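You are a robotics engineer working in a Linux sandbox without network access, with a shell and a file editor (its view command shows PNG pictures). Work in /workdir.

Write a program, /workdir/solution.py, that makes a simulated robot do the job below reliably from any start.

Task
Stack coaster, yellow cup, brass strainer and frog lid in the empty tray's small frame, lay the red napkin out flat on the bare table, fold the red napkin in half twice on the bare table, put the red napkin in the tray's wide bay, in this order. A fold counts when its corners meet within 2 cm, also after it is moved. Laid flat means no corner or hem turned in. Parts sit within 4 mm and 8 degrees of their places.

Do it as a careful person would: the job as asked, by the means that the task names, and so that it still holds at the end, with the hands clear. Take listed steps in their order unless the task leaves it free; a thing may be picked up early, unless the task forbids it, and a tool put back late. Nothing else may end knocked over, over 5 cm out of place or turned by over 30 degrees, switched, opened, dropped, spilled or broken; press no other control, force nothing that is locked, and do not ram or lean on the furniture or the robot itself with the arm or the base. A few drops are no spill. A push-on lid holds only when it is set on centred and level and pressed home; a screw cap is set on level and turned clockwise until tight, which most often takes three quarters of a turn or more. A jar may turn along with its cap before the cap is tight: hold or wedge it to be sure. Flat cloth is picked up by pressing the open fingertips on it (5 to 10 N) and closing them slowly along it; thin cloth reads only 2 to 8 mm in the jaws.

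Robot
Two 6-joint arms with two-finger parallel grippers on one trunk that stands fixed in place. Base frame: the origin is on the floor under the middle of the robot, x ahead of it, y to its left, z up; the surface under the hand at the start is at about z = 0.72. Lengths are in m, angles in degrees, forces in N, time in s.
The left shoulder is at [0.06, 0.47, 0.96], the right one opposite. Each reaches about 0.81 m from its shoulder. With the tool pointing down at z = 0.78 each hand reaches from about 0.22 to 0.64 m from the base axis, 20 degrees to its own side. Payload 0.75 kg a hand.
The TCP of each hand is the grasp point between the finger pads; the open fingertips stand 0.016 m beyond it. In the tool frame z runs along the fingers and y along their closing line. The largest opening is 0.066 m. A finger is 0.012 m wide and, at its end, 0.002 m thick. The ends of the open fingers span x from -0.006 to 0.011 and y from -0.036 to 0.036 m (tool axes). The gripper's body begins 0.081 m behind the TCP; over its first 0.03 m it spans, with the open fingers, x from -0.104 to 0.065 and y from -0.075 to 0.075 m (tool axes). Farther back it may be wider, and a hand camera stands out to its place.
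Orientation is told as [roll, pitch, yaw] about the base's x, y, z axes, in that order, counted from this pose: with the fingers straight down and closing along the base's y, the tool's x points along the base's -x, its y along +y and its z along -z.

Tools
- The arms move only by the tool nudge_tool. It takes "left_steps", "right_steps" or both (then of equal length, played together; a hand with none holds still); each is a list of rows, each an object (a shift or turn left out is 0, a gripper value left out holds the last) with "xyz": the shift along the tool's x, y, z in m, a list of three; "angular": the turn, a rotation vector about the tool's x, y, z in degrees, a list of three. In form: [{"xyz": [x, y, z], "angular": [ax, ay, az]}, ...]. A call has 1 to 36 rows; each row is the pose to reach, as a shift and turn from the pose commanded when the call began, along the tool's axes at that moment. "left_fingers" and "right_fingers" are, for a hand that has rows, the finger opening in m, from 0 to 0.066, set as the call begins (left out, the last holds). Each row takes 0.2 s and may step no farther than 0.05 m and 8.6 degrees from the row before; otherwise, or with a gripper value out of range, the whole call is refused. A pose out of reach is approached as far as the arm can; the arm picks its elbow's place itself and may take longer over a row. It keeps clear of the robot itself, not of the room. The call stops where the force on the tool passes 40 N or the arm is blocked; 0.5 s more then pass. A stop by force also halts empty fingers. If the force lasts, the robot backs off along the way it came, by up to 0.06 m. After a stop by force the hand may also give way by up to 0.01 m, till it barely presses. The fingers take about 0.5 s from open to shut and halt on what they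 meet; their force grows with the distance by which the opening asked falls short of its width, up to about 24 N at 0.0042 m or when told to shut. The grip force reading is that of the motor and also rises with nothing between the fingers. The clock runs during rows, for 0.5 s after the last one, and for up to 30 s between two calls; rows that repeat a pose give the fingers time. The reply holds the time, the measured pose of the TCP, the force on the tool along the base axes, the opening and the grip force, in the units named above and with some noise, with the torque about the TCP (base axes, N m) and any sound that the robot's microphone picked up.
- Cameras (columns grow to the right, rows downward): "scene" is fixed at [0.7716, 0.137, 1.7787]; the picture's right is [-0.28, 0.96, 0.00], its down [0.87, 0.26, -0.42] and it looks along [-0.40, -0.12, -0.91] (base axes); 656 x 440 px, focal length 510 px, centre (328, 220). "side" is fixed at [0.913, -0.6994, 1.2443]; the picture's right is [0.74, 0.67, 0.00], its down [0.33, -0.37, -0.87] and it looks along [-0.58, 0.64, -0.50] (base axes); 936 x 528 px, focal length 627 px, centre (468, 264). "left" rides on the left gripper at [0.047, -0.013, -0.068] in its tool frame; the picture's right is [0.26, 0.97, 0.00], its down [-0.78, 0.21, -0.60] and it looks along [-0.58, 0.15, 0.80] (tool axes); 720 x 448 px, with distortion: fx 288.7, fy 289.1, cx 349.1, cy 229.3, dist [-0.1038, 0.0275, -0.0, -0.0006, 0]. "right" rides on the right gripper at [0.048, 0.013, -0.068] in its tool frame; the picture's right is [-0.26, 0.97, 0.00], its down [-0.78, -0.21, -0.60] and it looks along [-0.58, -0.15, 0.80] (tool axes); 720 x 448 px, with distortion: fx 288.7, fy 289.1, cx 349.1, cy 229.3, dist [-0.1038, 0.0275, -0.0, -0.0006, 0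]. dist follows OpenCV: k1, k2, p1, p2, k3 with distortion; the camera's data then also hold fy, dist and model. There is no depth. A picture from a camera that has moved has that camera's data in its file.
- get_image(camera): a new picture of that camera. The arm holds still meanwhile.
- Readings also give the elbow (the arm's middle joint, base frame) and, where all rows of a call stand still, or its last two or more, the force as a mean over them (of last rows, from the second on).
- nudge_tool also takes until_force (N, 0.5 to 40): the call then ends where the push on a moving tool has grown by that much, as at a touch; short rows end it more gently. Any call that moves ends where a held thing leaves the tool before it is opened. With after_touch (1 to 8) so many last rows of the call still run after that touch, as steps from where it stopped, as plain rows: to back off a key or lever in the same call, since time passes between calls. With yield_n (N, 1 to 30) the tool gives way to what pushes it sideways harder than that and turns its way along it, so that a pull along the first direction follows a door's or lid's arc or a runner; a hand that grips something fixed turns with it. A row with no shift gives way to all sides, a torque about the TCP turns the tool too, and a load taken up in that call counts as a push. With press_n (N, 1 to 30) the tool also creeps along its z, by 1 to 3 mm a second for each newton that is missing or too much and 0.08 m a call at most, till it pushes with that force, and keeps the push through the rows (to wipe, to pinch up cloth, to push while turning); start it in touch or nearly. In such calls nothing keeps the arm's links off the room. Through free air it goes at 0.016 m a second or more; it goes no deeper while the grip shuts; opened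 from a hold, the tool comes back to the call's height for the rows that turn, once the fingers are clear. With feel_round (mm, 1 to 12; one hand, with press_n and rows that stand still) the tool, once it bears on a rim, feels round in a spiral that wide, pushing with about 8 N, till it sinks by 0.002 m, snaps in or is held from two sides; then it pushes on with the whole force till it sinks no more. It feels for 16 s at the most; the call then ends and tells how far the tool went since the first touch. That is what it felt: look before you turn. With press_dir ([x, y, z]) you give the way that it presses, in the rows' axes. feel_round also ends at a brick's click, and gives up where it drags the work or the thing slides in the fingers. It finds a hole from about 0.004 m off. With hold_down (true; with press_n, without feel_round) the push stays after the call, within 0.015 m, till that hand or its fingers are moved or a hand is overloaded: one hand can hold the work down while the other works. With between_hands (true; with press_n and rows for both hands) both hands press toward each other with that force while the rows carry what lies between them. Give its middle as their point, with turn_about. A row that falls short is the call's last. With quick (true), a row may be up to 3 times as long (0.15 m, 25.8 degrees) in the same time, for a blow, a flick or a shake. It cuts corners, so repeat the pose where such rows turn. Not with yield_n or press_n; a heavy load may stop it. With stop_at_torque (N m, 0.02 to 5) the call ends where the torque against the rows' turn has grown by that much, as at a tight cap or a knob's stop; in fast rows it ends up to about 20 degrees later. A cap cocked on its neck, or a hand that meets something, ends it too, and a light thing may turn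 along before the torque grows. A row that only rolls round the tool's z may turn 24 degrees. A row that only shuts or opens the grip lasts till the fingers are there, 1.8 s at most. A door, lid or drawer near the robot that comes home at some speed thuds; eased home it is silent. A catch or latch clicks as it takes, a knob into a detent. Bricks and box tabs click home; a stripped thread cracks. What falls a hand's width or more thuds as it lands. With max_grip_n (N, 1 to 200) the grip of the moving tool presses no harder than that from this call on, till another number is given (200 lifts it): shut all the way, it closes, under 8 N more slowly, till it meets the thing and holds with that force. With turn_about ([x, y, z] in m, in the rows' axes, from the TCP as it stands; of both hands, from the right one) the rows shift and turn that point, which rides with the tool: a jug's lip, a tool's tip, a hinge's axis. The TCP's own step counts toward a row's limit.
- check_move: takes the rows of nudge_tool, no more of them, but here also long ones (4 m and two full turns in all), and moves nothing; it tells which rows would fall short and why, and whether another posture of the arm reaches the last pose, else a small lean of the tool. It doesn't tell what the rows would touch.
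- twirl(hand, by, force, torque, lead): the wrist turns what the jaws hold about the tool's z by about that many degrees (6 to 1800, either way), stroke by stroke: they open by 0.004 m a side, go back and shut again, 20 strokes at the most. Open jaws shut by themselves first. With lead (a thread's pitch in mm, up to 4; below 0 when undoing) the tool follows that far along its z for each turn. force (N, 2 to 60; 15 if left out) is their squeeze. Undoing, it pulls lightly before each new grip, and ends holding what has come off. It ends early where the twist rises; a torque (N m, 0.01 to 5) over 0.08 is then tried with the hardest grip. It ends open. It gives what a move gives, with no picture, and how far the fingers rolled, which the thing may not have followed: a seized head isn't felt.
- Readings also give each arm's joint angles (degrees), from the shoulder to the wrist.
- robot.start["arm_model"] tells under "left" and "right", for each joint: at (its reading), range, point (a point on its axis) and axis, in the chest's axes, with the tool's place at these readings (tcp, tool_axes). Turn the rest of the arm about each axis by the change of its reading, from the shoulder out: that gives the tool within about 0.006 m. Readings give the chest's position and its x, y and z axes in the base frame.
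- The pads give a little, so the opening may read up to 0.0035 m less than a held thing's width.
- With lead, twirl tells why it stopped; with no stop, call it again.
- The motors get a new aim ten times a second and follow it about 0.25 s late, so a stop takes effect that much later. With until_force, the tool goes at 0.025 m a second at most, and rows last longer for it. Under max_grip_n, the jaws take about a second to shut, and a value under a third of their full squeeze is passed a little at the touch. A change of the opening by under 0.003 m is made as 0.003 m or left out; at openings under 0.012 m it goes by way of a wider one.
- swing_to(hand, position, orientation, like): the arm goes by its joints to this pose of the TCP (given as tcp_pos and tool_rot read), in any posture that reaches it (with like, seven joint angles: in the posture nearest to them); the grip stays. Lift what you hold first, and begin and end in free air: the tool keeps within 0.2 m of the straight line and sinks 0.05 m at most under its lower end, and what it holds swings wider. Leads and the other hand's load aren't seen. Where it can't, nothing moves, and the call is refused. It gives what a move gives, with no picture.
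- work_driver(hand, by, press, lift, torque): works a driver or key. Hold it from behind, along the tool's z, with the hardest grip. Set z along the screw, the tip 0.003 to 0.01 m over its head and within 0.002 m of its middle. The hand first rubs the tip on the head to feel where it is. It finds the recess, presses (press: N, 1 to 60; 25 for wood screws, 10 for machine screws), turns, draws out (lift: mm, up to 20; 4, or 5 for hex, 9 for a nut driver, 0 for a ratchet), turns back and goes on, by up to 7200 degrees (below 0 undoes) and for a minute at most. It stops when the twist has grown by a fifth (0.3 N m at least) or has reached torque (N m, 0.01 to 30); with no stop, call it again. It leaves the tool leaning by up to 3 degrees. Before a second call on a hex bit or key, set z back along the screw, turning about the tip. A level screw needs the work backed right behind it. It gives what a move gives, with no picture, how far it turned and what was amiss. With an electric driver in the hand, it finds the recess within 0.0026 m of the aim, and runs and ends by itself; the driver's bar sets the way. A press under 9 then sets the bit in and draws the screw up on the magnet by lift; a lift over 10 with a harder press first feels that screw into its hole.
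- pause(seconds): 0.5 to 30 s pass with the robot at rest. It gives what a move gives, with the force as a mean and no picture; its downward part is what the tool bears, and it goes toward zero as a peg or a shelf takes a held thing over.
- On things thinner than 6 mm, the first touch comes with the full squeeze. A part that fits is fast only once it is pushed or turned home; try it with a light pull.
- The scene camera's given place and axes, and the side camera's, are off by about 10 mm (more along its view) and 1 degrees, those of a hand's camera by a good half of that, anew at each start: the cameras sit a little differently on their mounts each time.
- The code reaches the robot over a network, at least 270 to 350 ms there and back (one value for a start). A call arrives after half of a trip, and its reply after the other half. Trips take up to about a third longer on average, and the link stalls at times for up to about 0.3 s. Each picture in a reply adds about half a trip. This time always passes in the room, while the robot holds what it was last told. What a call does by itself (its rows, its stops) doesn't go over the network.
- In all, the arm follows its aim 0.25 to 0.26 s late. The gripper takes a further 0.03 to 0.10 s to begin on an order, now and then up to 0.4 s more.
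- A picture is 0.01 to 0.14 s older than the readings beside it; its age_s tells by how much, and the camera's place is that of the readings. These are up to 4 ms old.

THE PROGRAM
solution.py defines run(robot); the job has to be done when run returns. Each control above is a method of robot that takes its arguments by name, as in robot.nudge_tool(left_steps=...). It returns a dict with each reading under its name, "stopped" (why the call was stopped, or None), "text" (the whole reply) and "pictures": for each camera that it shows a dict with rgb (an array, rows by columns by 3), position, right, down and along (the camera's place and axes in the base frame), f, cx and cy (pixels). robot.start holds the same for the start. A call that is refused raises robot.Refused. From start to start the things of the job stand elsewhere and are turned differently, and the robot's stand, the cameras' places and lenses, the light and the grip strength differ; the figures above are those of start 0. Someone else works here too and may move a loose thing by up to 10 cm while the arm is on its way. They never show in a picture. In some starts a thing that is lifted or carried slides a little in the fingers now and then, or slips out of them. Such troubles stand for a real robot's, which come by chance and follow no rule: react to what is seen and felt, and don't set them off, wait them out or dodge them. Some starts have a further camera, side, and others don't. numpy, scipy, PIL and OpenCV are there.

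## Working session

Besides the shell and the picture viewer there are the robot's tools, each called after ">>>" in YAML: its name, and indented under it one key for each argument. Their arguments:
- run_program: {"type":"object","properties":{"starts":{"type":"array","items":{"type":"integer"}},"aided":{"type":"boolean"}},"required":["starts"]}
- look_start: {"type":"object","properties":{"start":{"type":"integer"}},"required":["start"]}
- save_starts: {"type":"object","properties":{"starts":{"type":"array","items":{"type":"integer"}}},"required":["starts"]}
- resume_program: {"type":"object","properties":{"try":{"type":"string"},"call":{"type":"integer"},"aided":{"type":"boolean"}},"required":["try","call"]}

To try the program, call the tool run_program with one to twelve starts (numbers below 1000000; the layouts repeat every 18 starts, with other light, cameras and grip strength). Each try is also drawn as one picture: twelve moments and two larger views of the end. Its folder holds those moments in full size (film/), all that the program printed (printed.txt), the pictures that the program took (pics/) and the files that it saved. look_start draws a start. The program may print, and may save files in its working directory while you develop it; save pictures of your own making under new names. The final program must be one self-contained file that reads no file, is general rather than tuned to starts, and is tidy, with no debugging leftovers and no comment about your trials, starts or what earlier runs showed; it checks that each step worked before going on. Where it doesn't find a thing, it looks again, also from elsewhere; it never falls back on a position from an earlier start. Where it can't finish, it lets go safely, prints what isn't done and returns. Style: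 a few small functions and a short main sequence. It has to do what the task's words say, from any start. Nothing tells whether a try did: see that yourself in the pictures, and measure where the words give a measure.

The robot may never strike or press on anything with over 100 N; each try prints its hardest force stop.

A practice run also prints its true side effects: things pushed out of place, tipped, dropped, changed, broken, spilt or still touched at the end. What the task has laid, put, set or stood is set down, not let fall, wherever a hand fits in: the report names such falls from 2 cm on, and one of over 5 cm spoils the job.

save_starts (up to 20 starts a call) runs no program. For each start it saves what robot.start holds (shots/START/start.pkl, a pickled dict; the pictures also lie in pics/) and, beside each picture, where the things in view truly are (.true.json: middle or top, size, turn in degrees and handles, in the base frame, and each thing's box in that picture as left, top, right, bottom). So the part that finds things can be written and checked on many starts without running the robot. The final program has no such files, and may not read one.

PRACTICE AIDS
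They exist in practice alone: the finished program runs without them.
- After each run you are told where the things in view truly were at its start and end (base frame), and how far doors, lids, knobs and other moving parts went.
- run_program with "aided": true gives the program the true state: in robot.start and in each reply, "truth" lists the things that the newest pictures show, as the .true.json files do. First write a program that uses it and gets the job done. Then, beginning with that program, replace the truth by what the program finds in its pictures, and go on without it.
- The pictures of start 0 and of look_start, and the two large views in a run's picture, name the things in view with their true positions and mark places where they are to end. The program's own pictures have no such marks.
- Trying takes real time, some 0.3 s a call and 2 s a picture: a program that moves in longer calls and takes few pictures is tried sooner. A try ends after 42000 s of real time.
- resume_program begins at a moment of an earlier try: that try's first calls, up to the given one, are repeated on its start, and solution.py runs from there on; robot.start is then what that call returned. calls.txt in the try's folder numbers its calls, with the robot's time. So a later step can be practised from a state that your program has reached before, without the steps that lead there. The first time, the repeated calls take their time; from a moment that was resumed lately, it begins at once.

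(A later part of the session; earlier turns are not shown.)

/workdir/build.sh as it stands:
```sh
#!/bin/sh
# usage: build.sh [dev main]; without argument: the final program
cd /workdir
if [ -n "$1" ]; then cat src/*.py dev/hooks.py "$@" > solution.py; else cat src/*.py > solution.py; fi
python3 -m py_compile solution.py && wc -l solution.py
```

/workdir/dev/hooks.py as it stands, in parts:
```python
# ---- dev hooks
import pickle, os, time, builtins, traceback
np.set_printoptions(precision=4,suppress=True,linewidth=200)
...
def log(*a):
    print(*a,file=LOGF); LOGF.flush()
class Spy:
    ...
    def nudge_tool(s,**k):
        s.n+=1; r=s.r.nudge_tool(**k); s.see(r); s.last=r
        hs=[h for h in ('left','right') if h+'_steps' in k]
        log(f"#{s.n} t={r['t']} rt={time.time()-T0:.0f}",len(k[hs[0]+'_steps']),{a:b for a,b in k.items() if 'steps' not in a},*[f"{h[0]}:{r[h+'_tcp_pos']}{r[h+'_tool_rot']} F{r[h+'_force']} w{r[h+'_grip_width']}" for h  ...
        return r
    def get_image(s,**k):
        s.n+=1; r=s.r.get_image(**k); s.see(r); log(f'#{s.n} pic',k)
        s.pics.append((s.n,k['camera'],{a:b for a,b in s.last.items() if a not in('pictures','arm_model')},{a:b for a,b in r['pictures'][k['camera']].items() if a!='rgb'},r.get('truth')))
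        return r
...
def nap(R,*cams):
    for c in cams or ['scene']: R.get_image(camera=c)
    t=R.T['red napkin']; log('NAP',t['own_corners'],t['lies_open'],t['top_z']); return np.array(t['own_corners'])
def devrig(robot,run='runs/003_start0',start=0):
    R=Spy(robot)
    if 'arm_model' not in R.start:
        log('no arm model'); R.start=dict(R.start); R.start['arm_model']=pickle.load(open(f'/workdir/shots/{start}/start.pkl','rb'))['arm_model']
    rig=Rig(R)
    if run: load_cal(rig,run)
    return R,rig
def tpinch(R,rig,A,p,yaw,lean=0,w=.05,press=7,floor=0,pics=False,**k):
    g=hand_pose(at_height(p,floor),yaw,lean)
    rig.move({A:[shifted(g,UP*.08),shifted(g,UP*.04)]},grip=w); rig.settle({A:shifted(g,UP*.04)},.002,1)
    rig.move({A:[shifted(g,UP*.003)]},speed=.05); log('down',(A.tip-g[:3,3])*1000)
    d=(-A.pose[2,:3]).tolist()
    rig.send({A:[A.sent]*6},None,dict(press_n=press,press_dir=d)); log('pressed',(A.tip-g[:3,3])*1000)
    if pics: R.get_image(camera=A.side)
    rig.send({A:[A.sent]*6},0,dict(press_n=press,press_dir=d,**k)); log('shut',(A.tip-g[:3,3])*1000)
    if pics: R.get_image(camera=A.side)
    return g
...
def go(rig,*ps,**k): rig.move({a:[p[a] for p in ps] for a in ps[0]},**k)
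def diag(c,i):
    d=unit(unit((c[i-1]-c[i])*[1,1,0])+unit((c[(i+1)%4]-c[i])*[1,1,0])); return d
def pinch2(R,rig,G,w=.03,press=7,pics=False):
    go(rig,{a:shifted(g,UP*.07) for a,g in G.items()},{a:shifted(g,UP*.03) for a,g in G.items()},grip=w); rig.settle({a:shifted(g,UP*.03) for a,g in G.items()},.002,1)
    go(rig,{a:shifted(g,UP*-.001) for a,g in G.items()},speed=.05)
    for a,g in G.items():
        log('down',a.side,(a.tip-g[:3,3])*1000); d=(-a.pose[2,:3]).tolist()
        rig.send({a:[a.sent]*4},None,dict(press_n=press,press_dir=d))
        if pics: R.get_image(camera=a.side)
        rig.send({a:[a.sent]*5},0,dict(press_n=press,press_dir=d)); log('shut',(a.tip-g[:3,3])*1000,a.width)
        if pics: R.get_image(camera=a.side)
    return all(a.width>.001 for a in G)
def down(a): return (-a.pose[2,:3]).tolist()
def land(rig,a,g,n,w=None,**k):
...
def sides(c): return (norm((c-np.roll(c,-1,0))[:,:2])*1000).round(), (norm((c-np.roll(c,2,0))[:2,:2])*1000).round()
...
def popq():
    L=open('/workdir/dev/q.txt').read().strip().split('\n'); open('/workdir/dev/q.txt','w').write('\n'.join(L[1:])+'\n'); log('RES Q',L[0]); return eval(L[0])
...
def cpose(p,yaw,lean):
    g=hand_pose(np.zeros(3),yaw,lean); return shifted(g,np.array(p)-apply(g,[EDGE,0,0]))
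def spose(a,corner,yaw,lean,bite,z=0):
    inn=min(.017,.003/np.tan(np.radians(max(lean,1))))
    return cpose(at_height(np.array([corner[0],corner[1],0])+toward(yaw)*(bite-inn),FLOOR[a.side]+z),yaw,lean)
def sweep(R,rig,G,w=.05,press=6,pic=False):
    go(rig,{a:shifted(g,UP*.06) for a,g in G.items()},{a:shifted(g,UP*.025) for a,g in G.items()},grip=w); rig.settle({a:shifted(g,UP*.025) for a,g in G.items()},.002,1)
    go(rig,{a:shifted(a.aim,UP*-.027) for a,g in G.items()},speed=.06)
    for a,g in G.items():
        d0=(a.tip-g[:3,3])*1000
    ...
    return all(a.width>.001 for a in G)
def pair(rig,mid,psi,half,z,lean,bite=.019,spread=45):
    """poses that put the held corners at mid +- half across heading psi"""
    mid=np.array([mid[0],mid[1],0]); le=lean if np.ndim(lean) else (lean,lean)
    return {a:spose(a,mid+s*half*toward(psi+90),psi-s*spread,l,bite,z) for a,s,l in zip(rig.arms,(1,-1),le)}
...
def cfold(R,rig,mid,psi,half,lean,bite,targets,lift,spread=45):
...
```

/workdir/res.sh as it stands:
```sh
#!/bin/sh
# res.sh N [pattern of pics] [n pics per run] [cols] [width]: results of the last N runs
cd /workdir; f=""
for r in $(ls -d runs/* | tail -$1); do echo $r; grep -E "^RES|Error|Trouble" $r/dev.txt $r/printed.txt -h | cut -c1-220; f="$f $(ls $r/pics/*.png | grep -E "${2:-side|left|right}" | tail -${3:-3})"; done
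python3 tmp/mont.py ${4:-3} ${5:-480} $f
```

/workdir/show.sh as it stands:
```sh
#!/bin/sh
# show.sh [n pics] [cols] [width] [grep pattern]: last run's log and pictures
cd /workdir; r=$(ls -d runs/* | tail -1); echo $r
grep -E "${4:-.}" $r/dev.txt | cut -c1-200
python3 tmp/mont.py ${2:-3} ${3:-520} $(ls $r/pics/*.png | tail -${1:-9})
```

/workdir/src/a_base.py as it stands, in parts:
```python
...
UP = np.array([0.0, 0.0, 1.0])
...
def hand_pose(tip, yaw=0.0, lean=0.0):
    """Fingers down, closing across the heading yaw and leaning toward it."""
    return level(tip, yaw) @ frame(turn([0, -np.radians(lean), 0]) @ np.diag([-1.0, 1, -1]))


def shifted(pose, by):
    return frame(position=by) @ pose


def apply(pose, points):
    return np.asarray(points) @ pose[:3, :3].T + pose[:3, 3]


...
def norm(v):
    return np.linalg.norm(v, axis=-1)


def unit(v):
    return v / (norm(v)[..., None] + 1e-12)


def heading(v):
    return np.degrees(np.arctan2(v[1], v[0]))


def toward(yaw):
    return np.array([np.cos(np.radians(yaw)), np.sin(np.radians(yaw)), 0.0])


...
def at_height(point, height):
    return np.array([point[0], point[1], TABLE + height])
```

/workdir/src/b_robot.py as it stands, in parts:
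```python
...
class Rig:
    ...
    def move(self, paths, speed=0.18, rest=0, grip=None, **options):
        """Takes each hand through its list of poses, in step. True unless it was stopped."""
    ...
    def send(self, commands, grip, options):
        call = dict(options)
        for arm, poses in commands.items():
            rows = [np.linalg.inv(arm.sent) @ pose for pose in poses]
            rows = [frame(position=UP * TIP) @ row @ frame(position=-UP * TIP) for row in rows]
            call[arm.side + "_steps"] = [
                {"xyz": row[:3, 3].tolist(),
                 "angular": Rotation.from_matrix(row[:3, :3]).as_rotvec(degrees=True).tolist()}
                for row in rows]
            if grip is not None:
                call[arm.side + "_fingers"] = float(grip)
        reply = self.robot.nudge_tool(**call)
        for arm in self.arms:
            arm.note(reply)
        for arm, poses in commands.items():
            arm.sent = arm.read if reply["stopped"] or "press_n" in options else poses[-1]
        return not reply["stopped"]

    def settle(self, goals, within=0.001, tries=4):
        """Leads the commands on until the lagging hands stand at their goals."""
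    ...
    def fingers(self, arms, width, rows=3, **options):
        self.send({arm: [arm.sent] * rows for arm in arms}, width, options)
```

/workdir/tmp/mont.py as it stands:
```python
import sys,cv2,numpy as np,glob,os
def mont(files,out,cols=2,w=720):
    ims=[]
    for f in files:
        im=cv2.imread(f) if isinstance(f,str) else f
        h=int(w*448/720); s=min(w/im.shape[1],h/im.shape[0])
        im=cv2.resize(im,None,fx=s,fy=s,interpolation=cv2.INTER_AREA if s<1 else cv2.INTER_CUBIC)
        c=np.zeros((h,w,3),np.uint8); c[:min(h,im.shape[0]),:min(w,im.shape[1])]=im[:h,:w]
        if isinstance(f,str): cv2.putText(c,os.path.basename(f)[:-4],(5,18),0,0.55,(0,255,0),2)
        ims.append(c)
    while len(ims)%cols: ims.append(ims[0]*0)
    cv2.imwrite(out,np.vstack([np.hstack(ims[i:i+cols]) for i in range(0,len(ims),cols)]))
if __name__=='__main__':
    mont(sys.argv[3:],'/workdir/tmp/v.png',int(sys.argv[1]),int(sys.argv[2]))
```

View /workdir/tmp/v.png

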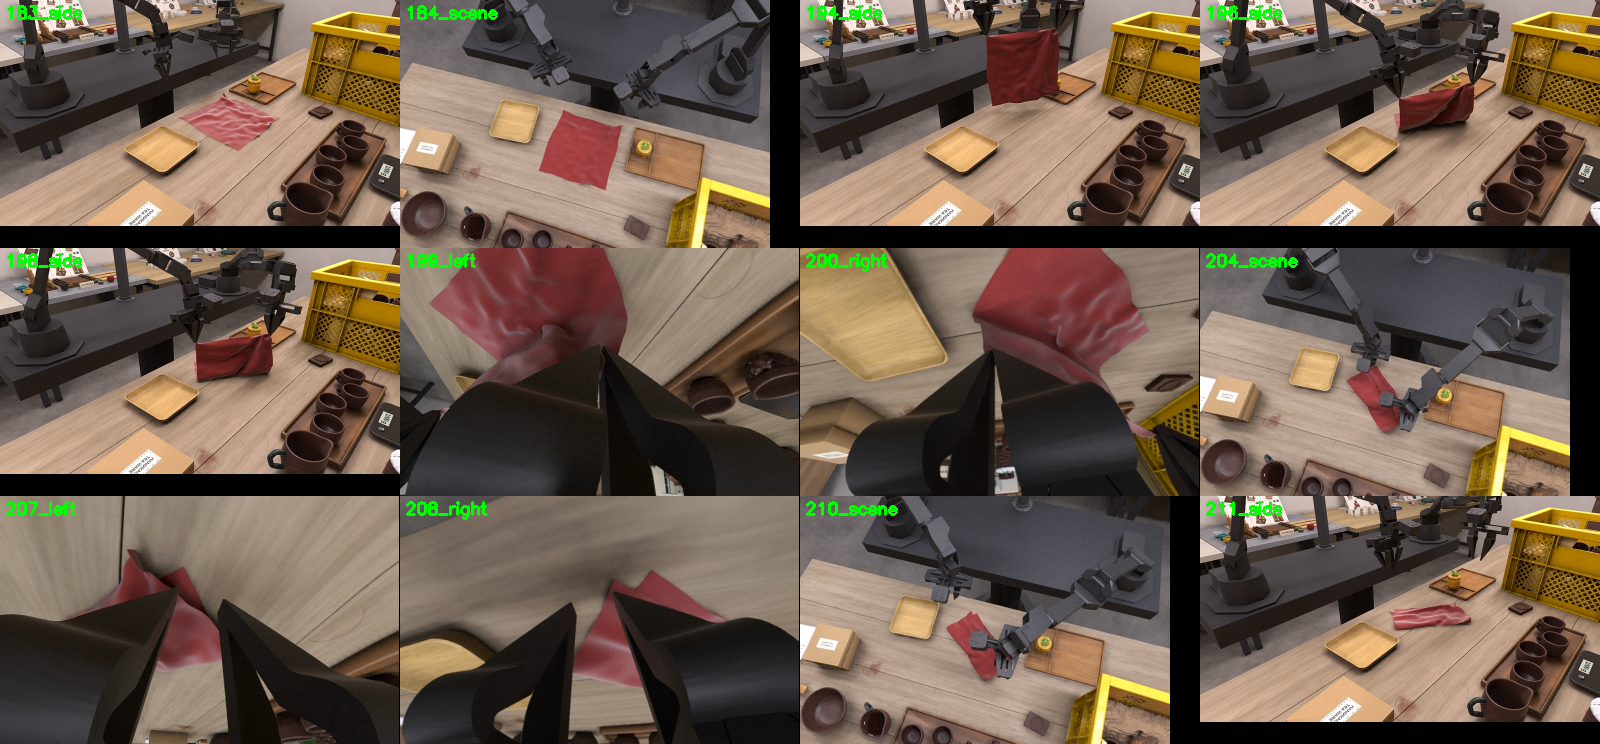

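```bash
cd /workdir && grep -E "^#" runs/034_start0/dev.txt | grep -v pic | sed -n 8,30p | cut -c1-420; python3 tmp/mont.py 2 720 runs/033_start0/pics/177_left.png runs/033_start0/pics/156_left.png runs/034_start0/pics/207_left.png runs/034_start0/pics/208_right.png
```

```text
#9 t=248.3 rt=297 16 {} l:[0.4169, 0.1485, 1.0319][-1.8, -12.2, -78.8] F[-5.0, 1.3, -1.8] w0.0016 r:[0.2661, -0.0536, 1.023][3.2, -8.5, 7.1] F[-3.8, -9.5, -4.2] w0.0014  
#11 t=252.4 rt=313 14 {} l:[0.5557, 0.0566, 0.8958][-2.0, -22.1, -78.6] F[-3.8, 2.8, 0.2] w0.0016 r:[0.4126, -0.1525, 0.8774][4.3, -21.6, 5.3] F[0.5, 1.4, 3.5] w0.0011  
#13 t=254.4 rt=321 12 {} l:[0.5426, 0.0673, 0.8795][-2.6, -16.3, -82.2] F[5.4, -4.8, -2.0] w0.0016 r:[0.3791, -0.129, 0.8663][3.6, -12.7, 0.8] F[-4.3, -6.3, -0.2] w0.0011  
#17 t=259.8 rt=342 15 {} l:[0.4936, 0.1104, 0.7668][-1.5, -11.3, -85.6] F[11.5, -10.7, -4.5] w0.0016 r:[0.3169, -0.0746, 0.7594][2.2, -8.9, -3.7] F[-3.2, -7.8, 2.4] w0.0011  
#18 t=261.5 rt=348 4 {} l:[0.4963, 0.1075, 0.7574][-0.2, -11.6, -85.8] F[-6.2, 1.9, 2.7] w0.0016 r:[0.3172, -0.08, 0.7369][2.6, -9.1, -4.1] F[-2.3, -1.8, 11.4] w0.0011  
#20 t=263.4 rt=354 2 {'left_fingers': 0.025, 'right_fingers': 0.025} l:[0.5062, 0.1182, 0.7572][0.1, -11.7, -84.6] F[-2.5, 1.1, 3.5] w0.0246 r:[0.3185, -0.0844, 0.7371][1.8, -9.0, -3.7] F[-4.7, -8.4, 20.7] w0.023  
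#21 t=265.1 rt=358 4 {} l:[0.5062, 0.1281, 0.7801][-0.2, -10.1, -84.0] F[8.4, -5.7, -5.1] w0.0246 r:[0.3106, -0.0973, 0.7533][0.4, -8.3, -4.3] F[4.0, 6.5, -6.3] w0.0251  
#24 t=268.5 rt=362 15 {} l:[0.5398, 0.0939, 0.9549][-1.0, -15.4, -82.9] F[-4.3, 1.9, 1.0] w0.0246 r:[0.3585, -0.128, 0.9256][1.7, -10.6, 0.7] F[-0.2, 0.9, -6.5] w0.0251  
```

View /workdir/tmp/v.png

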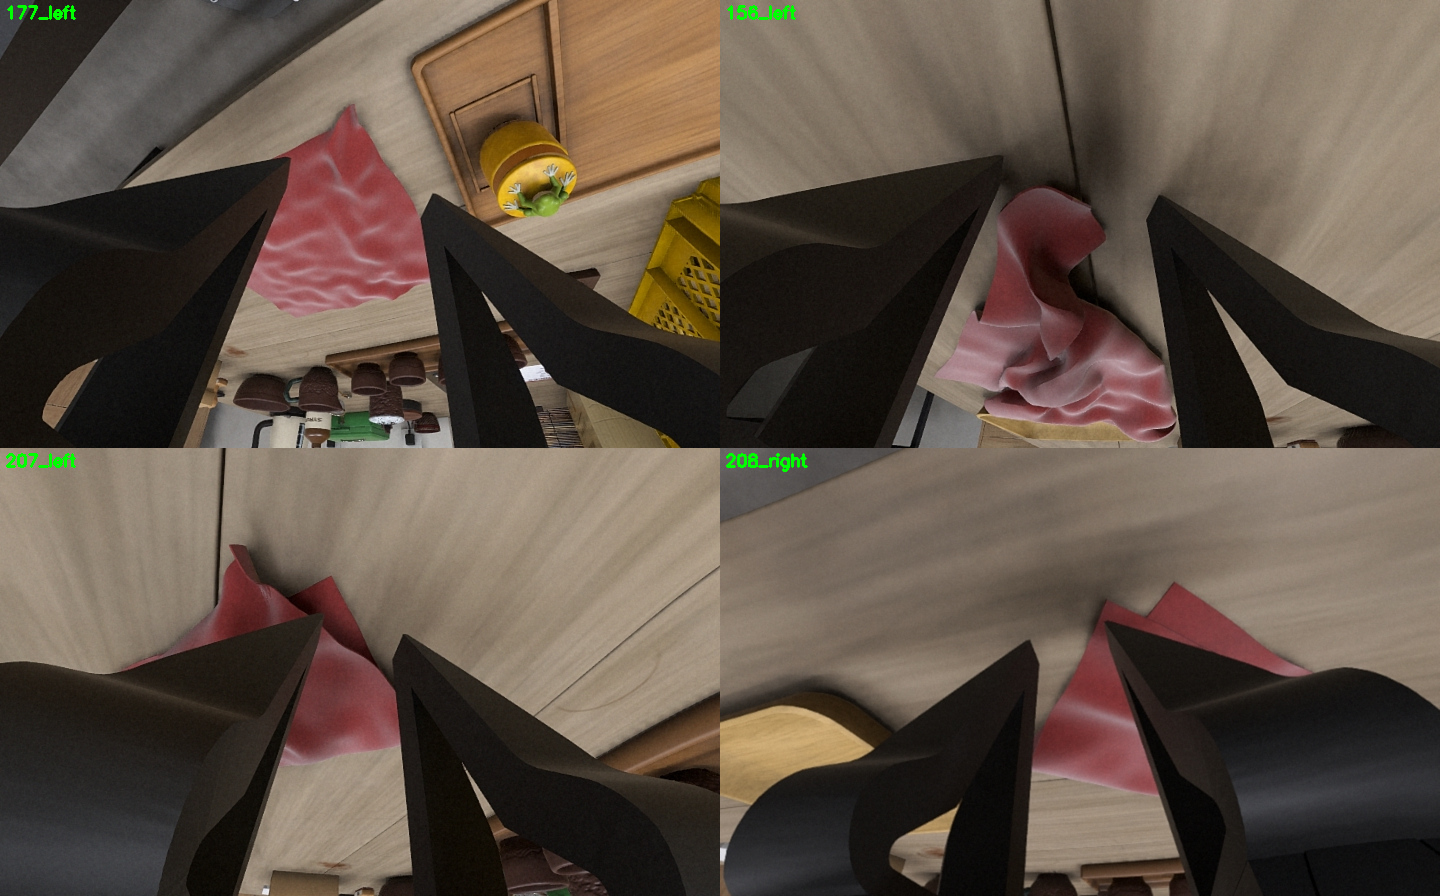

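```bash
cd /workdir && grep -E "^#1[1-8] " runs/034_start0/dev.txt | cut -c1-700; tail -20 runs/034_start0/calls.txt | cut -c1-300; cat runs/034_start0/printed.txt | head
```

```text
#11 t=252.4 rt=313 14 {} l:[0.5557, 0.0566, 0.8958][-2.0, -22.1, -78.6] F[-3.8, 2.8, 0.2] w0.0016 r:[0.4126, -0.1525, 0.8774][4.3, -21.6, 5.3] F[0.5, 1.4, 3.5] w0.0011  
#12 pic {'camera': 'side'}
#13 t=254.4 rt=321 12 {} l:[0.5426, 0.0673, 0.8795][-2.6, -16.3, -82.2] F[5.4, -4.8, -2.0] w0.0016 r:[0.3791, -0.129, 0.8663][3.6, -12.7, 0.8] F[-4.3, -6.3, -0.2] w0.0011  
#14 pic {'camera': 'side'}
#15 pic {'camera': 'left'}
#16 pic {'camera': 'right'}
#17 t=259.8 rt=342 15 {} l:[0.4936, 0.1104, 0.7668][-1.5, -11.3, -85.6] F[11.5, -10.7, -4.5] w0.0016 r:[0.3169, -0.0746, 0.7594][2.2, -8.9, -3.7] F[-3.2, -7.8, 2.4] w0.0011  
#18 t=261.5 rt=348 4 {} l:[0.4963, 0.1075, 0.7574][-0.2, -11.6, -85.8] F[-6.2, 1.9, 2.7] w0.0016 r:[0.3172, -0.08, 0.7369][2.6, -9.1, -4.1] F[-2.3, -1.8, 11.4] w0.0011  
157 242.1 s nudge_tool
158 244.2 s nudge_tool
159 248.3 s nudge_tool
160 248.7 s get_image
161 252.4 s nudge_tool
162 252.7 s get_image
163 254.4 s nudge_tool
164 254.8 s get_image
165 255.3 s get_image
166 255.8 s get_image
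167 259.8 s nudge_tool
168 261.5 s nudge_tool
169 261.8 s get_image
170 263.4 s nudge_tool
171 265.1 s nudge_tool
172 265.5 s get_image
173 265.9 s get_image
174 268.5 s nudge_tool
175 268.8 s get_image
176 269.3 s get_image
```

```bash
cd /workdir && python3 - <<'EOF'
s=open('dev/hooks.py').read()
s=s.replace("[l for l in r['text'].split('\\n') if not l.startswith(('t:','left','right','chest','stop'))] or '')","[l for l in r['text'].split('\\n') if not re.match(r't:|(left|right)_(tcp_pos|tool_rot|force|torque|grip_width|grip_force|joint angles|elbow):|chest ',l)] or '')")
s=s.replace("import pickle, os,","import re, pickle, os,")
open('dev/hooks.py','w').write(s)
EOF
cat > dev/x3.py <<'EOF'
def run(robot):
    R,rig=devrig(robot); L,A=rig.arms
    print({k:v for k,v in robot.start.items() if k not in('pictures','arm_model','truth')})
EOF
./build.sh dev/x3.py
```

```text
425 solution.py
```

>>> resume_program:
  try: "034_start0"
  call: 163
  aided: true

```text
start 0: the program ran to its end; ended at 255 s after 0 calls; force stops 0; side effects: cup lotus was pushed out of place; dish frog was pushed out of place; cup carved was pushed out of place; guest napkin is still touched; picture: runs/035_start0/film.png
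truly, at the start (base frame, m): wooden coaster middle [0.597, 0.286, 0.728], turned 164.0 degrees; yellow guest cup middle [0.587, 0.156, 0.745], turned 103.0 degrees; brass strainer middle [0.428, 0.124, 0.736], turned 94.0 degrees; frog lid middle [0.366, 0.035, 0.737], turned -45.0 degrees; red napkin middle [0.399, -0.296, 0.738], its own corners [[0.318, -0.228, 0.749], [0.323, -0.365, 0.748], [0.481, -0.365, 0.725], [0.466, -0.215, 0.73]], 31% lying open; bare table top [0.493, 0.04, 0.72], turned -90.0 degrees; tray's wide bay top [0.385, 0.364, 0.726], turned -90.0 degrees; guest tray middle [0.385, 0.32, 0.728], turned -90.0 degrees; bamboo dish middle [0.401, -0.297, 0.731], turned -86.0 degrees; spare wooden slat middle [0.692, 0.385, 0.886], turned -90.0 degrees; white-rimmed tasting cup middle [0.795, 0.153, 0.754], turned -160.0 degrees
truly, at the end (base frame, m): wooden coaster middle [0.665, 0.268, 0.728], turned 167.0 degrees; yellow guest cup middle [0.387, 0.229, 0.751], turned 134.0 degrees; brass strainer middle [0.387, 0.229, 0.77], turned 136.0 degrees; frog lid middle [0.387, 0.228, 0.797], turned 10.0 degrees; red napkin middle [0.464, -0.025, 0.766], its own corners [[0.541, 0.074, 0.871], [0.374, -0.133, 0.85], [0.311, -0.065, 0.721], [0.493, 0.125, 0.721]], 46% lying open; bare table top [0.493, 0.04, 0.72], turned -90.0 degrees; tray's wide bay top [0.385, 0.364, 0.726], turned -90.0 degrees; bamboo dish middle [0.402, -0.296, 0.731], turned -86.0 degrees; white-rimmed tasting cup middle [0.795, 0.153, 0.754], turned -160.0 degrees; moss-glazed tasting cup middle [0.799, -0.031, 0.754], turned 150.0 degrees; pitted tasting cup middle [0.827, 0.057, 0.756], turned 175.0 degrees; wooden tea tray middle [0.815, 0.015, 0.73], turned -91.0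 degrees; guest tray middle [0.385, 0.32, 0.728], turned -90.0 degrees; spare wooden slat middle [0.688, 0.399, 0.885], turned -92.0 degrees; black tasting cup middle [0.824, -0.13, 0.756], turned 125.0 degrees; tea scale tare button middle [0.924, -0.005, 0.739], slid to -0.0 (shut 0.0, open 0.002)
truly, parts that move: tea scale tare button slides from 0 (shut) to 2 (open) mm: -0 at the start, -0 to -0 on the way, -0 at the end
{'stopped': None, 'text': "t: 254.4\nleft_tcp_pos: [0.5426, 0.0672, 0.8792]\nleft_tool_rot: [-2.6, -16.3, -82.2]\nleft_force: [5.9, -4.4, -1.1]\nleft_torque: [0.05, 0.22, 0.0]\nleft_grip_width: 0.0016\nleft_grip_force: 14.1\nleft_joint angles: [35.6, 65.8, 0.0, 16.1, 13.5, 88.7, -46.2]\nleft_elbow: [0.302, 0.2971, 1.029]\nleft hand out of reach, approached as far as the arm can: row 3 (row 3: the arm is stretched; short by 0.007 m and 4.0 degrees)\nright_tcp_pos: [0.3791, -0.1291, 0.8663]\nright_tool_rot: [3.6, -12.7, 0.8]\nright_force: [-6.3, -6.2, -0.4]\nright_torque: [0.16, -0.21, 0.1]\nright_grip_width: 0.0011\nright_grip_force: 24.3\nright_joint angles: [49.9, 22.6, 0.0, 98.1, -9.5, 48.6, 54.3]\nright_elbow: [0.17, -0.34, 1.214]\nleft joints allow a turn about the tool's z of: [130.0, -220.0]\nright joints allow a turn about the tool's z of: [120.0, -230.0]\nchest position: [0.0001, 0.0001, 0.9598]\nchest axes: [[1.0, 0.0, 0.0], [0.0, 1.0, 0.0], [0.0, 0.0, 1.0]]\nstops so far: 3, the hardest at 40 N", 't': 254.4, 'left_tcp_pos': [0.5426, 0.0672, 0.8792], 'left_tool_rot': [-2.6, -16.3, -82.2], 'left_force': [5.9, -4.4, -1.1], 'left_torque': [0.05, 0.22, 0.0], 'left_grip_width': 0.0016, 'left_grip_force': 14.1, 'left_joint angles': [35.6, 65.8, 0.0, 16.1, 13.5, 88.7, -46.2], 'left_elbow': [0.302, 0.2971, 1.029], 'left hand out of reach, approached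 as far as the arm can': 'row 3 (row 3: the arm is stretched; short by 0.007 m and 4.0 degrees)', 'right_tcp_pos': [0.3791, -0.1291, 0.8663], 'right_tool_rot': [3.6, -12.7, 0.8], 'right_force': [-6.3, -6.2, -0.4], 'right_torque': [0.16, -0.21, 0.1], 'right_grip_width': 0.0011, 'right_grip_force': 24.3, 'right_joint angles': [49.9, 22.6, 0.0, 98.1, -9.5, 48.6, 54.3], 'right_elbow': [0.17, -0.34, 1.214], "left joints allow a turn about the tool's z of": [130.0, -220.0], "right joints allow a turn about the tool's z of": [120.0, -230.0], 'chest position': [0.0001, 0.0001, 0.9598], 'chest axes': [[1.0, 0.0, 0.0], [0.0, 1.0, 0.0], [0.0, 0.0, 1.0]], 'stops so far': '3, the hardest at 40 N'}
```

```bash
cd /workdir
python3 - <<'EOF'
s=open('src/b_robot.py').read()
s=s.replace('''        for arm, poses in commands.items():
            arm.sent = arm.read if reply["stopped"] or "press_n" in options else poses[-1]
        return not reply["stopped"]
''','''        short = bool(reply["stopped"]) or "out of reach" in reply["text"]
        for arm, poses in commands.items():
            arm.sent = arm.read if short or "press_n" in options else poses[-1]
        return not short
''')
open('src/b_robot.py','w').write(s)
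s=open('dev/hooks.py').read()
s=s.replace("|elbow):|chest '","|elbow):|chest |stops so|\\w+ joints allow'")
s=s.replace("rig.send({A:[A.sent]*6},None,dict(press_n=press,press_dir=d))","rig.send({A:[A.sent]*4},None,dict(press_n=press,press_dir=d))").replace("rig.send({A:[A.sent]*6},0,dict(press_n=press,press_dir=d,**k))","rig.send({A:[A.sent]*2},shut,dict(press_n=press,press_dir=d,**k))").replace("floor=0,pics=False,**k)","floor=0,pics=False,shut=0,**k)")
s=s.replace('''def spose(a,corner,yaw,lean,bite,z=0):
    inn=min(.017,.003/np.tan(np.radians(max(lean,1))))
    return cpose(at_height(np.array([corner[0],corner[1],0])+toward(yaw)*(bite-inn),FLOOR[a.side]+z),yaw,lean)
''','''def spose(a,corner,yaw,lean,bite,z=0):
    for le in np.arange(lean,61,2.):
        inn=min(.017,.003/np.tan(np.radians(max(le,1))))
        g=cpose(at_height(np.array([corner[0],corner[1],0])+toward(yaw)*(bite-inn),FLOOR[a.side]+z),yaw,le)
        if norm(apply(g,[0,0,-.216])-a.shoulder)<.572: return g
    log('RES FAR',a.side,corner,yaw,z); return g
''')
open('dev/hooks.py','w').write(s)
EOF
cat > dev/x3.py <<'EOF'
def run(robot):
    R,rig=devrig(robot); L,A=rig.arms; q=popq()
    c=nap(R); mid=np.array([.401,-.297,c[0,2]]); d=unit(mid-c[0])
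    if q.get('air'):
        g=hand_pose(at_height(c[0]+d*q['d'],q['air']),heading(d),0)
        rig.move({A:[shifted(g,UP*.05)]},grip=q['w']); R.get_image(camera='right'); rig.move({A:[g]},speed=.06); rig.settle({A:g},.002,1); R.get_image(camera='right'); rig.fingers([A],0,2)
    else:
        g=tpinch(R,rig,A,c[0]+d*q['d'],heading(d),0,q['w'],7,.005,True,q.get('shut',0))
    rig.move({A:[shifted(g,UP*.05),hand_pose([.39,-.16,.775],-60,0),hand_pose([.41,-.05,.76],-80,0)]},speed=.1); c=nap(R,'right'); log('RES held',A.width,((c[0]-A.tip)*1000).round())
    rig.move({A:[hand_pose([.41,-.03,.724],-80,0)]},speed=.08)
    if q.get('spread'):
        rig.send({A:[A.sent]*3},None,dict(press_n=q['spread'],press_dir=down(A))); rig.send({A:[A.sent]*2},.05,dict(press_n=q['spread'],press_dir=down(A)))
    else: rig.fingers([A],.05,2)
    p=A.tip; rig.move({A:[hand_pose([.41,-.02,.78],-80,0)]},speed=.1); c=nap(R,'right'); log('RES free',((c[0]-p)*1000).round(),c[0])
EOF
cat > dev/q.txt <<'EOF'
dict(d=.04,w=.04,spread=5)
dict(d=.012,w=.04,air=.022)
dict(d=.04,w=.04,shut=.003)
EOF
./build.sh dev/x3.py
```

```text
440 solution.py
```

>>> resume_program:
  try: "004_start0"
  call: 113
  aided: true

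```text
start 0: the program ran to its end; ended at 186 s after 15 calls; force stops 0; side effects: cup lotus was pushed out of place; dish frog was pushed out of place; cup carved was pushed out of place; picture: runs/036_start0/film.png
truly, at the start (base frame, m): wooden coaster middle [0.597, 0.286, 0.728], turned 164.0 degrees; yellow guest cup middle [0.587, 0.156, 0.745], turned 103.0 degrees; brass strainer middle [0.428, 0.124, 0.736], turned 94.0 degrees; frog lid middle [0.366, 0.035, 0.737], turned -45.0 degrees; red napkin middle [0.399, -0.296, 0.738], its own corners [[0.318, -0.228, 0.749], [0.323, -0.365, 0.748], [0.481, -0.365, 0.725], [0.466, -0.215, 0.73]], 31% lying open; bare table top [0.493, 0.04, 0.72], turned -90.0 degrees; tray's wide bay top [0.385, 0.364, 0.726], turned -90.0 degrees; guest tray middle [0.385, 0.32, 0.728], turned -90.0 degrees; bamboo dish middle [0.401, -0.297, 0.731], turned -86.0 degrees; spare wooden slat middle [0.692, 0.385, 0.886], turned -90.0 degrees; white-rimmed tasting cup middle [0.795, 0.153, 0.754], turned -160.0 degrees
truly, at the end (base frame, m): wooden coaster middle [0.665, 0.268, 0.728], turned 167.0 degrees; yellow guest cup middle [0.387, 0.229, 0.751], turned 134.0 degrees; brass strainer middle [0.387, 0.229, 0.77], turned 136.0 degrees; frog lid middle [0.387, 0.228, 0.797], turned 10.0 degrees; red napkin middle [0.407, -0.158, 0.736], its own corners [[0.43, 0.021, 0.734], [0.289, -0.21, 0.726], [0.44, -0.304, 0.725], [0.409, -0.225, 0.735]], 46% lying open; bare table top [0.493, 0.04, 0.72], turned -90.0 degrees; tray's wide bay top [0.385, 0.364, 0.726], turned -90.0 degrees; bamboo dish middle [0.402, -0.296, 0.731], turned -86.0 degrees; guest tray middle [0.385, 0.32, 0.728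], turned -90.0 degrees; moss-glazed tasting cup middle [0.799, -0.031, 0.754], turned 150.0 degrees; wooden tea tray middle [0.815, 0.015, 0.73], turned -91.0 degrees; black tasting cup middle [0.824, -0.13, 0.756], turned 125.0 degrees; white-rimmed tasting cup middle [0.795, 0.153, 0.754], turned -160.0 degrees; pitted tasting cup middle [0.827, 0.057, 0.756], turned 175.0 degrees
```

>>> resume_program:
  try: "004_start0"
  call: 113
  aided: true

```text
start 0: the program ran to its end; ended at 178 s after 13 calls; force stops 0; side effects: cup lotus was pushed out of place; dish frog was pushed out of place; cup carved was pushed out of place; picture: runs/037_start0/film.png
truly, at the start (base frame, m): wooden coaster middle [0.597, 0.286, 0.728], turned 164.0 degrees; yellow guest cup middle [0.587, 0.156, 0.745], turned 103.0 degrees; brass strainer middle [0.428, 0.124, 0.736], turned 94.0 degrees; frog lid middle [0.366, 0.035, 0.737], turned -45.0 degrees; red napkin middle [0.399, -0.296, 0.738], its own corners [[0.318, -0.228, 0.749], [0.323, -0.365, 0.748], [0.481, -0.365, 0.725], [0.466, -0.215, 0.73]], 31% lying open; bare table top [0.493, 0.04, 0.72], turned -90.0 degrees; tray's wide bay top [0.385, 0.364, 0.726], turned -90.0 degrees; guest tray middle [0.385, 0.32, 0.728], turned -90.0 degrees; bamboo dish middle [0.401, -0.297, 0.731], turned -86.0 degrees; spare wooden slat middle [0.692, 0.385, 0.886], turned -90.0 degrees; white-rimmed tasting cup middle [0.795, 0.153, 0.754], turned -160.0 degrees
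truly, at the end (base frame, m): wooden coaster middle [0.665, 0.268, 0.728], turned 167.0 degrees; yellow guest cup middle [0.387, 0.229, 0.751], turned 134.0 degrees; brass strainer middle [0.387, 0.229, 0.77], turned 136.0 degrees; frog lid middle [0.387, 0.228, 0.797], turned 10.0 degrees; red napkin middle [0.403, -0.292, 0.738], its own corners [[0.321, -0.228, 0.746], [0.327, -0.362, 0.748], [0.485, -0.363, 0.725], [0.472, -0.213, 0.731]], 31% lying open; bare table top [0.493, 0.04, 0.72], turned -90.0 degrees; tray's wide bay top [0.385, 0.364, 0.726], turned -90.0 degrees; bamboo dish middle [0.406, -0.294, 0.731], turned -86.0 degrees; guest tray middle [0.385, 0.32, 0.728], turned -90.0 degrees; moss-glazed tasting cup middle [0.799, -0.031, 0.754], turned 150.0 degrees; wooden tea tray middle [0.815, 0.015, 0.73], turned -91.0 degrees; white-rimmed tasting cup middle [0.795, 0.153, 0.754], turned -160.0 degrees; black tasting cup middle [0.824, -0.13, 0.756], turned 125.0 degrees; pitted tasting cup middle [0.827, 0.057, 0.756], turned 175.0 degrees
```

>>> resume_program:
  try: "004_start0"
  call: 113
  aided: true

```text
start 0: the program ran to its end; ended at 181 s after 14 calls; force stops 0; side effects: cup lotus was pushed out of place; dish frog was pushed out of place; cup carved was pushed out of place; picture: runs/038_start0/film.png
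truly, at the start (base frame, m): wooden coaster middle [0.597, 0.286, 0.728], turned 164.0 degrees; yellow guest cup middle [0.587, 0.156, 0.745], turned 103.0 degrees; brass strainer middle [0.428, 0.124, 0.736], turned 94.0 degrees; frog lid middle [0.366, 0.035, 0.737], turned -45.0 degrees; red napkin middle [0.399, -0.296, 0.738], its own corners [[0.318, -0.228, 0.749], [0.323, -0.365, 0.748], [0.481, -0.365, 0.725], [0.466, -0.215, 0.73]], 31% lying open; bare table top [0.493, 0.04, 0.72], turned -90.0 degrees; tray's wide bay top [0.385, 0.364, 0.726], turned -90.0 degrees; guest tray middle [0.385, 0.32, 0.728], turned -90.0 degrees; bamboo dish middle [0.401, -0.297, 0.731], turned -86.0 degrees; spare wooden slat middle [0.692, 0.385, 0.886], turned -90.0 degrees; white-rimmed tasting cup middle [0.795, 0.153, 0.754], turned -160.0 degrees
truly, at the end (base frame, m): wooden coaster middle [0.665, 0.268, 0.728], turned 167.0 degrees; yellow guest cup middle [0.387, 0.229, 0.751], turned 134.0 degrees; brass strainer middle [0.387, 0.229, 0.77], turned 136.0 degrees; frog lid middle [0.387, 0.228, 0.797], turned 10.0 degrees; red napkin middle [0.399, -0.295, 0.737], its own corners [[0.324, -0.219, 0.75], [0.323, -0.364, 0.748], [0.482, -0.365, 0.727], [0.468, -0.216, 0.728]], 30% lying open; bare table top [0.493, 0.04, 0.72], turned -90.0 degrees; tray's wide bay top [0.385, 0.364, 0.726], turned -90.0 degrees; bamboo dish middle [0.402, -0.297, 0.731], turned -86.0 degrees; guest tray middle [0.385, 0.32, 0.728], turned -90.0 degrees; moss-glazed tasting cup middle [0.799, -0.031, 0.754], turned 150.0 degrees; wooden tea tray middle [0.815, 0.015, 0.73], turned -91.0 degrees; black tasting cup middle [0.824, -0.13, 0.756], turned 125.0 degrees; white-rimmed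 tasting cup middle [0.795, 0.153, 0.754], turned -160.0 degrees; pitted tasting cup middle [0.827, 0.057, 0.756], turned 175.0 degrees
```

```bash
cd /workdir && ./res.sh 3 right 4 4 400
```

```text
runs/036_start0
RES Q dict(d=.04,w=.04,spread=5)
RES held 0.0019 [18. 26.  7.]
RES free [23. 52.  6.] [0.43  0.021 0.734]
runs/037_start0
RES Q dict(d=.012,w=.04,air=.022)
RES held 0.0 [ -89. -175.  -16.]
RES free [ -86. -198.   20.] [ 0.321 -0.228  0.746]
runs/038_start0
RES Q dict(d=.04,w=.04,shut=.003)
RES held 0.0019 [-22.  35.  -4.]
RES free [ -85. -186.   24.] [ 0.324 -0.219  0.75 ]
```

View /workdir/tmp/v.png

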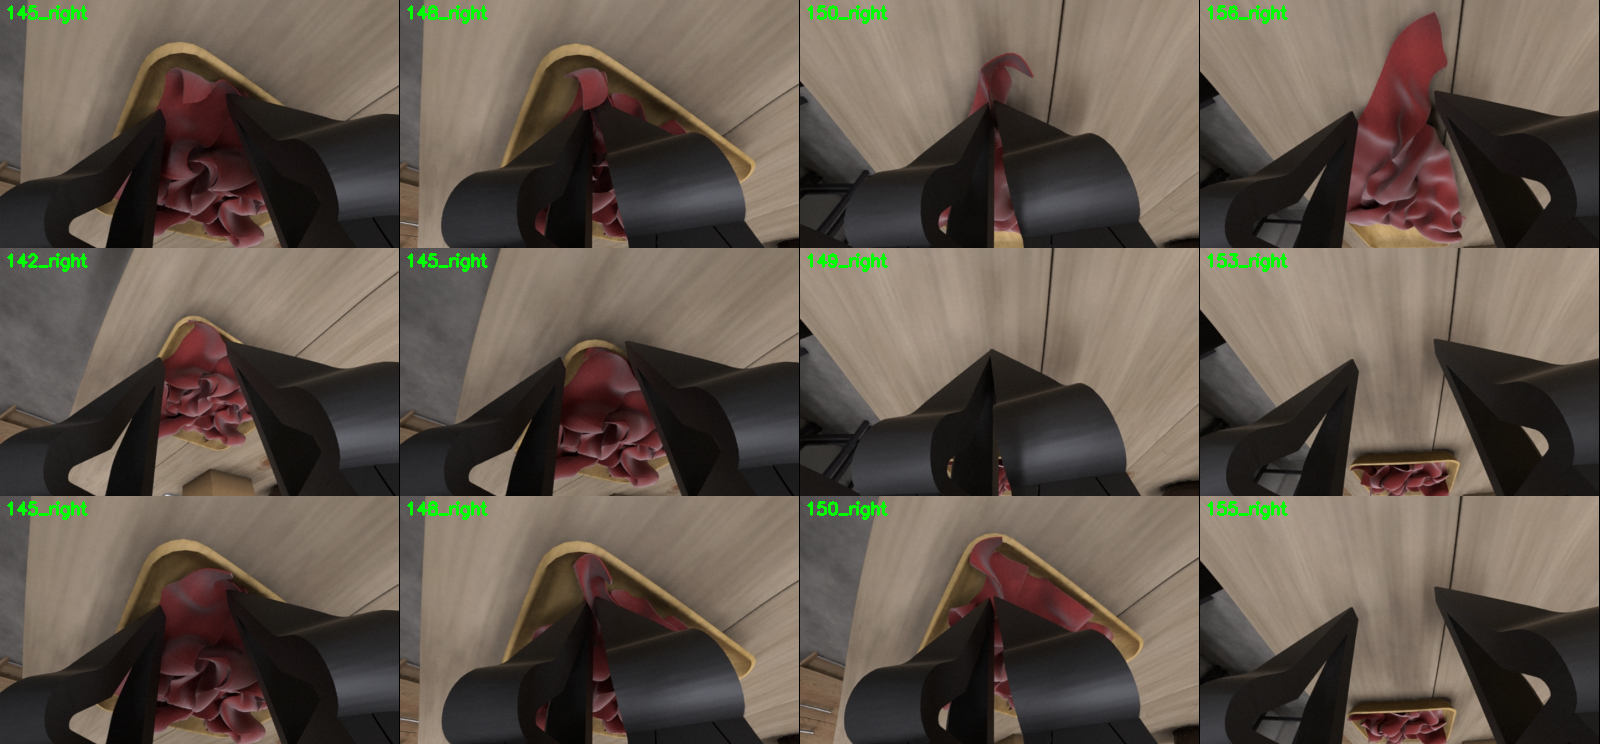

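```bash
cd /workdir
cat > dev/x4.py <<'EOF'
def run(robot):
    R,rig=devrig(robot); L,A=rig.arms
    rig.fingers([L],.05,1,max_grip_n=200)
    rig.move({A:[hand_pose([.25,-.25,.90],0,0)]},speed=.18); c=nap(R,'scene')
    if not sweep(R,rig,{L:spose(L,c[0],heading(diag(c,0)),10,.021)},pic=True): return
    rig.move({L:[shifted(L.aim,UP*.04),hand_pose([.45,.14,.755],-80,10)]},speed=.1); c=nap(R,'scene')
    if c[1,0]<.28: return
    if not sweep(R,rig,{A:spose(A,c[1],heading(diag(c,1)),0,.019)}): return
    rig.move({A:[shifted(A.aim,UP*.04)]},speed=.08)
    P=lambda x,z,l,h=.135:pair(rig,[x,0],0,h,z,l)
    go(rig,P(.37,.15,15,.125),P(.49,.31,45),P(.59,.30,55),speed=.14)
    go(rig,P(.55,.22,45),P(.34,.03,10),P(.30,.015,10),P(.295,.003,10),speed=.1); nap(R)
    rig.fingers([L,A],.045,2)
    go(rig,P(.295,.06,10)); c=nap(R,'left','right'); log('RES',sides(c))
    if not sweep(R,rig,{L:spose(L,c[0],-45,10,.019),A:spose(A,c[1],45,10,.019)}): return
    H=.135
    lift=[pair(rig,[.30,0],0,H,.05,10),pair(rig,[.35,0],0,H,.18,10),pair(rig,[.37,.01],-15,H,.29,10)]
    mid,psi=cfold(R,rig,[.362,.035],-33,H,10,.019,lambda c:(c[3],c[2]),lift)
    go(rig,pair(rig,mid,psi,H,.14,10),{L:hand_pose([.30,.15,.90],-40,0),A:hand_pose([.24,-.22,.88],45,0)}); c=nap(R,'scene','side'); log('RES err',(c[0]-c[3])*1000,(c[1]-c[2])*1000)
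EOF
./build.sh dev/x4.py; tail -1 runs/036_start0/calls.txt
```

```text
445 solution.py
128 186.1 s get_image
```

>>> resume_program:
  try: "036_start0"
  call: 128
  aided: true

```text
start 0: the program ran to its end; ended at 216 s after 17 calls; force stops 0; side effects: cup lotus was pushed out of place; dish frog was pushed out of place; cup carved was pushed out of place; guest napkin is still touched; picture: runs/039_start0/film.png
truly, at the start (base frame, m): wooden coaster middle [0.597, 0.286, 0.728], turned 164.0 degrees; yellow guest cup middle [0.587, 0.156, 0.745], turned 103.0 degrees; brass strainer middle [0.428, 0.124, 0.736], turned 94.0 degrees; frog lid middle [0.366, 0.035, 0.737], turned -45.0 degrees; red napkin middle [0.399, -0.296, 0.738], its own corners [[0.318, -0.228, 0.749], [0.323, -0.365, 0.748], [0.481, -0.365, 0.725], [0.466, -0.215, 0.73]], 31% lying open; bare table top [0.493, 0.04, 0.72], turned -90.0 degrees; tray's wide bay top [0.385, 0.364, 0.726], turned -90.0 degrees; guest tray middle [0.385, 0.32, 0.728], turned -90.0 degrees; bamboo dish middle [0.401, -0.297, 0.731], turned -86.0 degrees; spare wooden slat middle [0.692, 0.385, 0.886], turned -90.0 degrees; white-rimmed tasting cup middle [0.795, 0.153, 0.754], turned -160.0 degrees
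truly, at the end (base frame, m): wooden coaster middle [0.665, 0.268, 0.728], turned 167.0 degrees; yellow guest cup middle [0.387, 0.229, 0.751], turned 134.0 degrees; brass strainer middle [0.387, 0.229, 0.77], turned 136.0 degrees; frog lid middle [0.387, 0.228, 0.797], turned 10.0 degrees; red napkin middle [0.432, -0.041, 0.729], its own corners [[0.45, 0.134, 0.762], [0.302, -0.061, 0.721], [0.414, -0.215, 0.721], [0.413, -0.107, 0.721]], 57% lying open; bare table top [0.493, 0.04, 0.72], turned -90.0 degrees; tray's wide bay top [0.385, 0.364, 0.726], turned -90.0 degrees; guest tray middle [0.385, 0.32, 0.728], turned -90.0 degrees; bamboo dish middle [0.402, -0.296, 0.731], turned -86.0 degrees; white-rimmed tasting cup middle [0.795, 0.153, 0.754], turned -160.0 degrees; spare wooden slat middle [0.688, 0.399, 0.885], turned -92.0 degrees; wooden tea tray middle [0.815, 0.015, 0.73], turned -91.0 degrees; pitted tasting cup middle [0.827, 0.057, 0.756], turned 175.0 degrees; moss-glazed tasting cup middle [0.799, -0.031, 0.754], turned 150.0 degrees; white tea cup middle [0.697, 0.472, 0.872], turned 143.0 degrees; two-frog rock figurine middle [0.775, 0.433, 0.823], turned -92.0 degrees
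```

```bash
cd /workdir && ./show.sh 16 4 400 "RES|NAP|reach|left the"; tail -1 $(ls -d runs/* | tail -1)/calls.txt | cut -c1-100
```

```text
runs/039_start0
NAP [[0.43, 0.021, 0.734], [0.289, -0.21, 0.726], [0.44, -0.304, 0.725], [0.409, -0.225, 0.735]] 0.46 0.769
RES sweep left [ 1. -2. -1.] [ 2. -2. -3.] [ 3. -5. -3.] w 0.0019
NAP [[0.45, 0.134, 0.76], [0.295, -0.063, 0.721], [0.414, -0.216, 0.721], [0.413, -0.107, 0.721]] 0.58 0.76
RES sweep right [ 2.  0. -0.] [ 2.  0. -0.] [ 2.  2. -0.] w 0.0008
145 215.4 s nudge_tool
```

View /workdir/tmp/v.png

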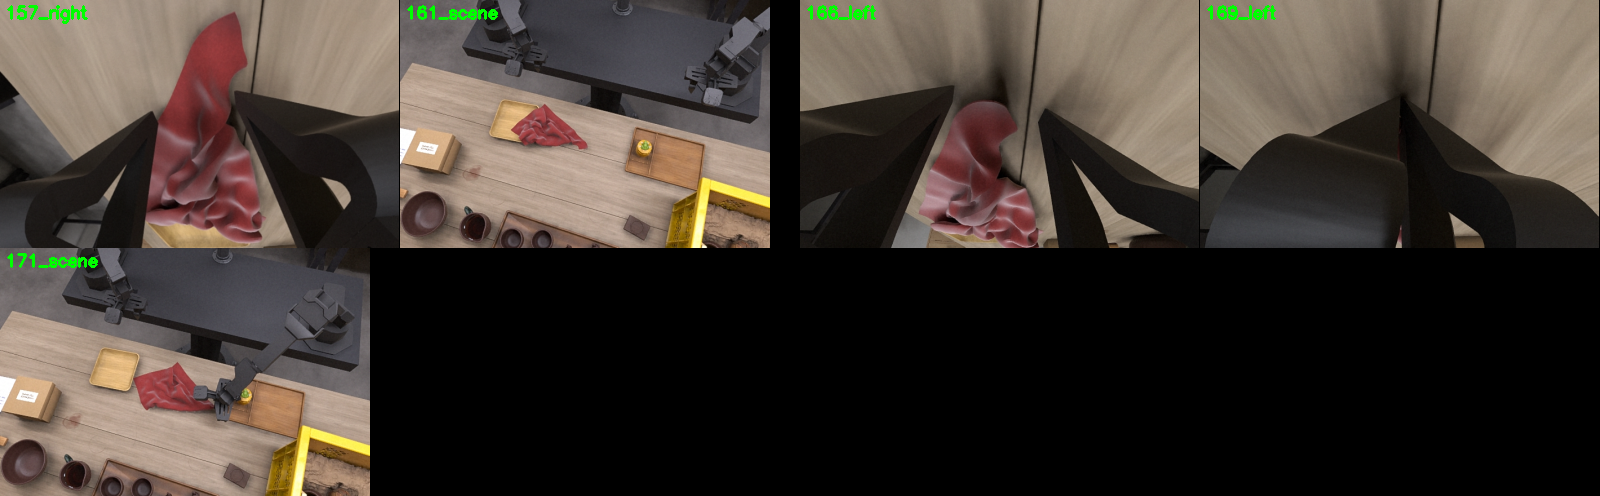

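```bash
cd /workdir && python3 - <<'EOF'
s=open('dev/x4.py').read()
i=s.index("    rig.fingers([L],.05,1"); j=s.index("    rig.move({A:[shifted(A.aim,UP*.04)]}")
open('dev/x4.py','w').write((s[:i]+s[j:]).replace(',.019)',',.023)').replace('10,.019,','10,.023,'))
s=open('dev/hooks.py').read().replace("    return all(a.width>.001 for a in G)\ndef pair","    return all(a.width>.0006 for a in G)\ndef pair").replace("lean,bite=.019","lean,bite=.023")
open('dev/hooks.py','w').write(s)
EOF
./build.sh dev/x4.py
```

```text
439 solution.py
```

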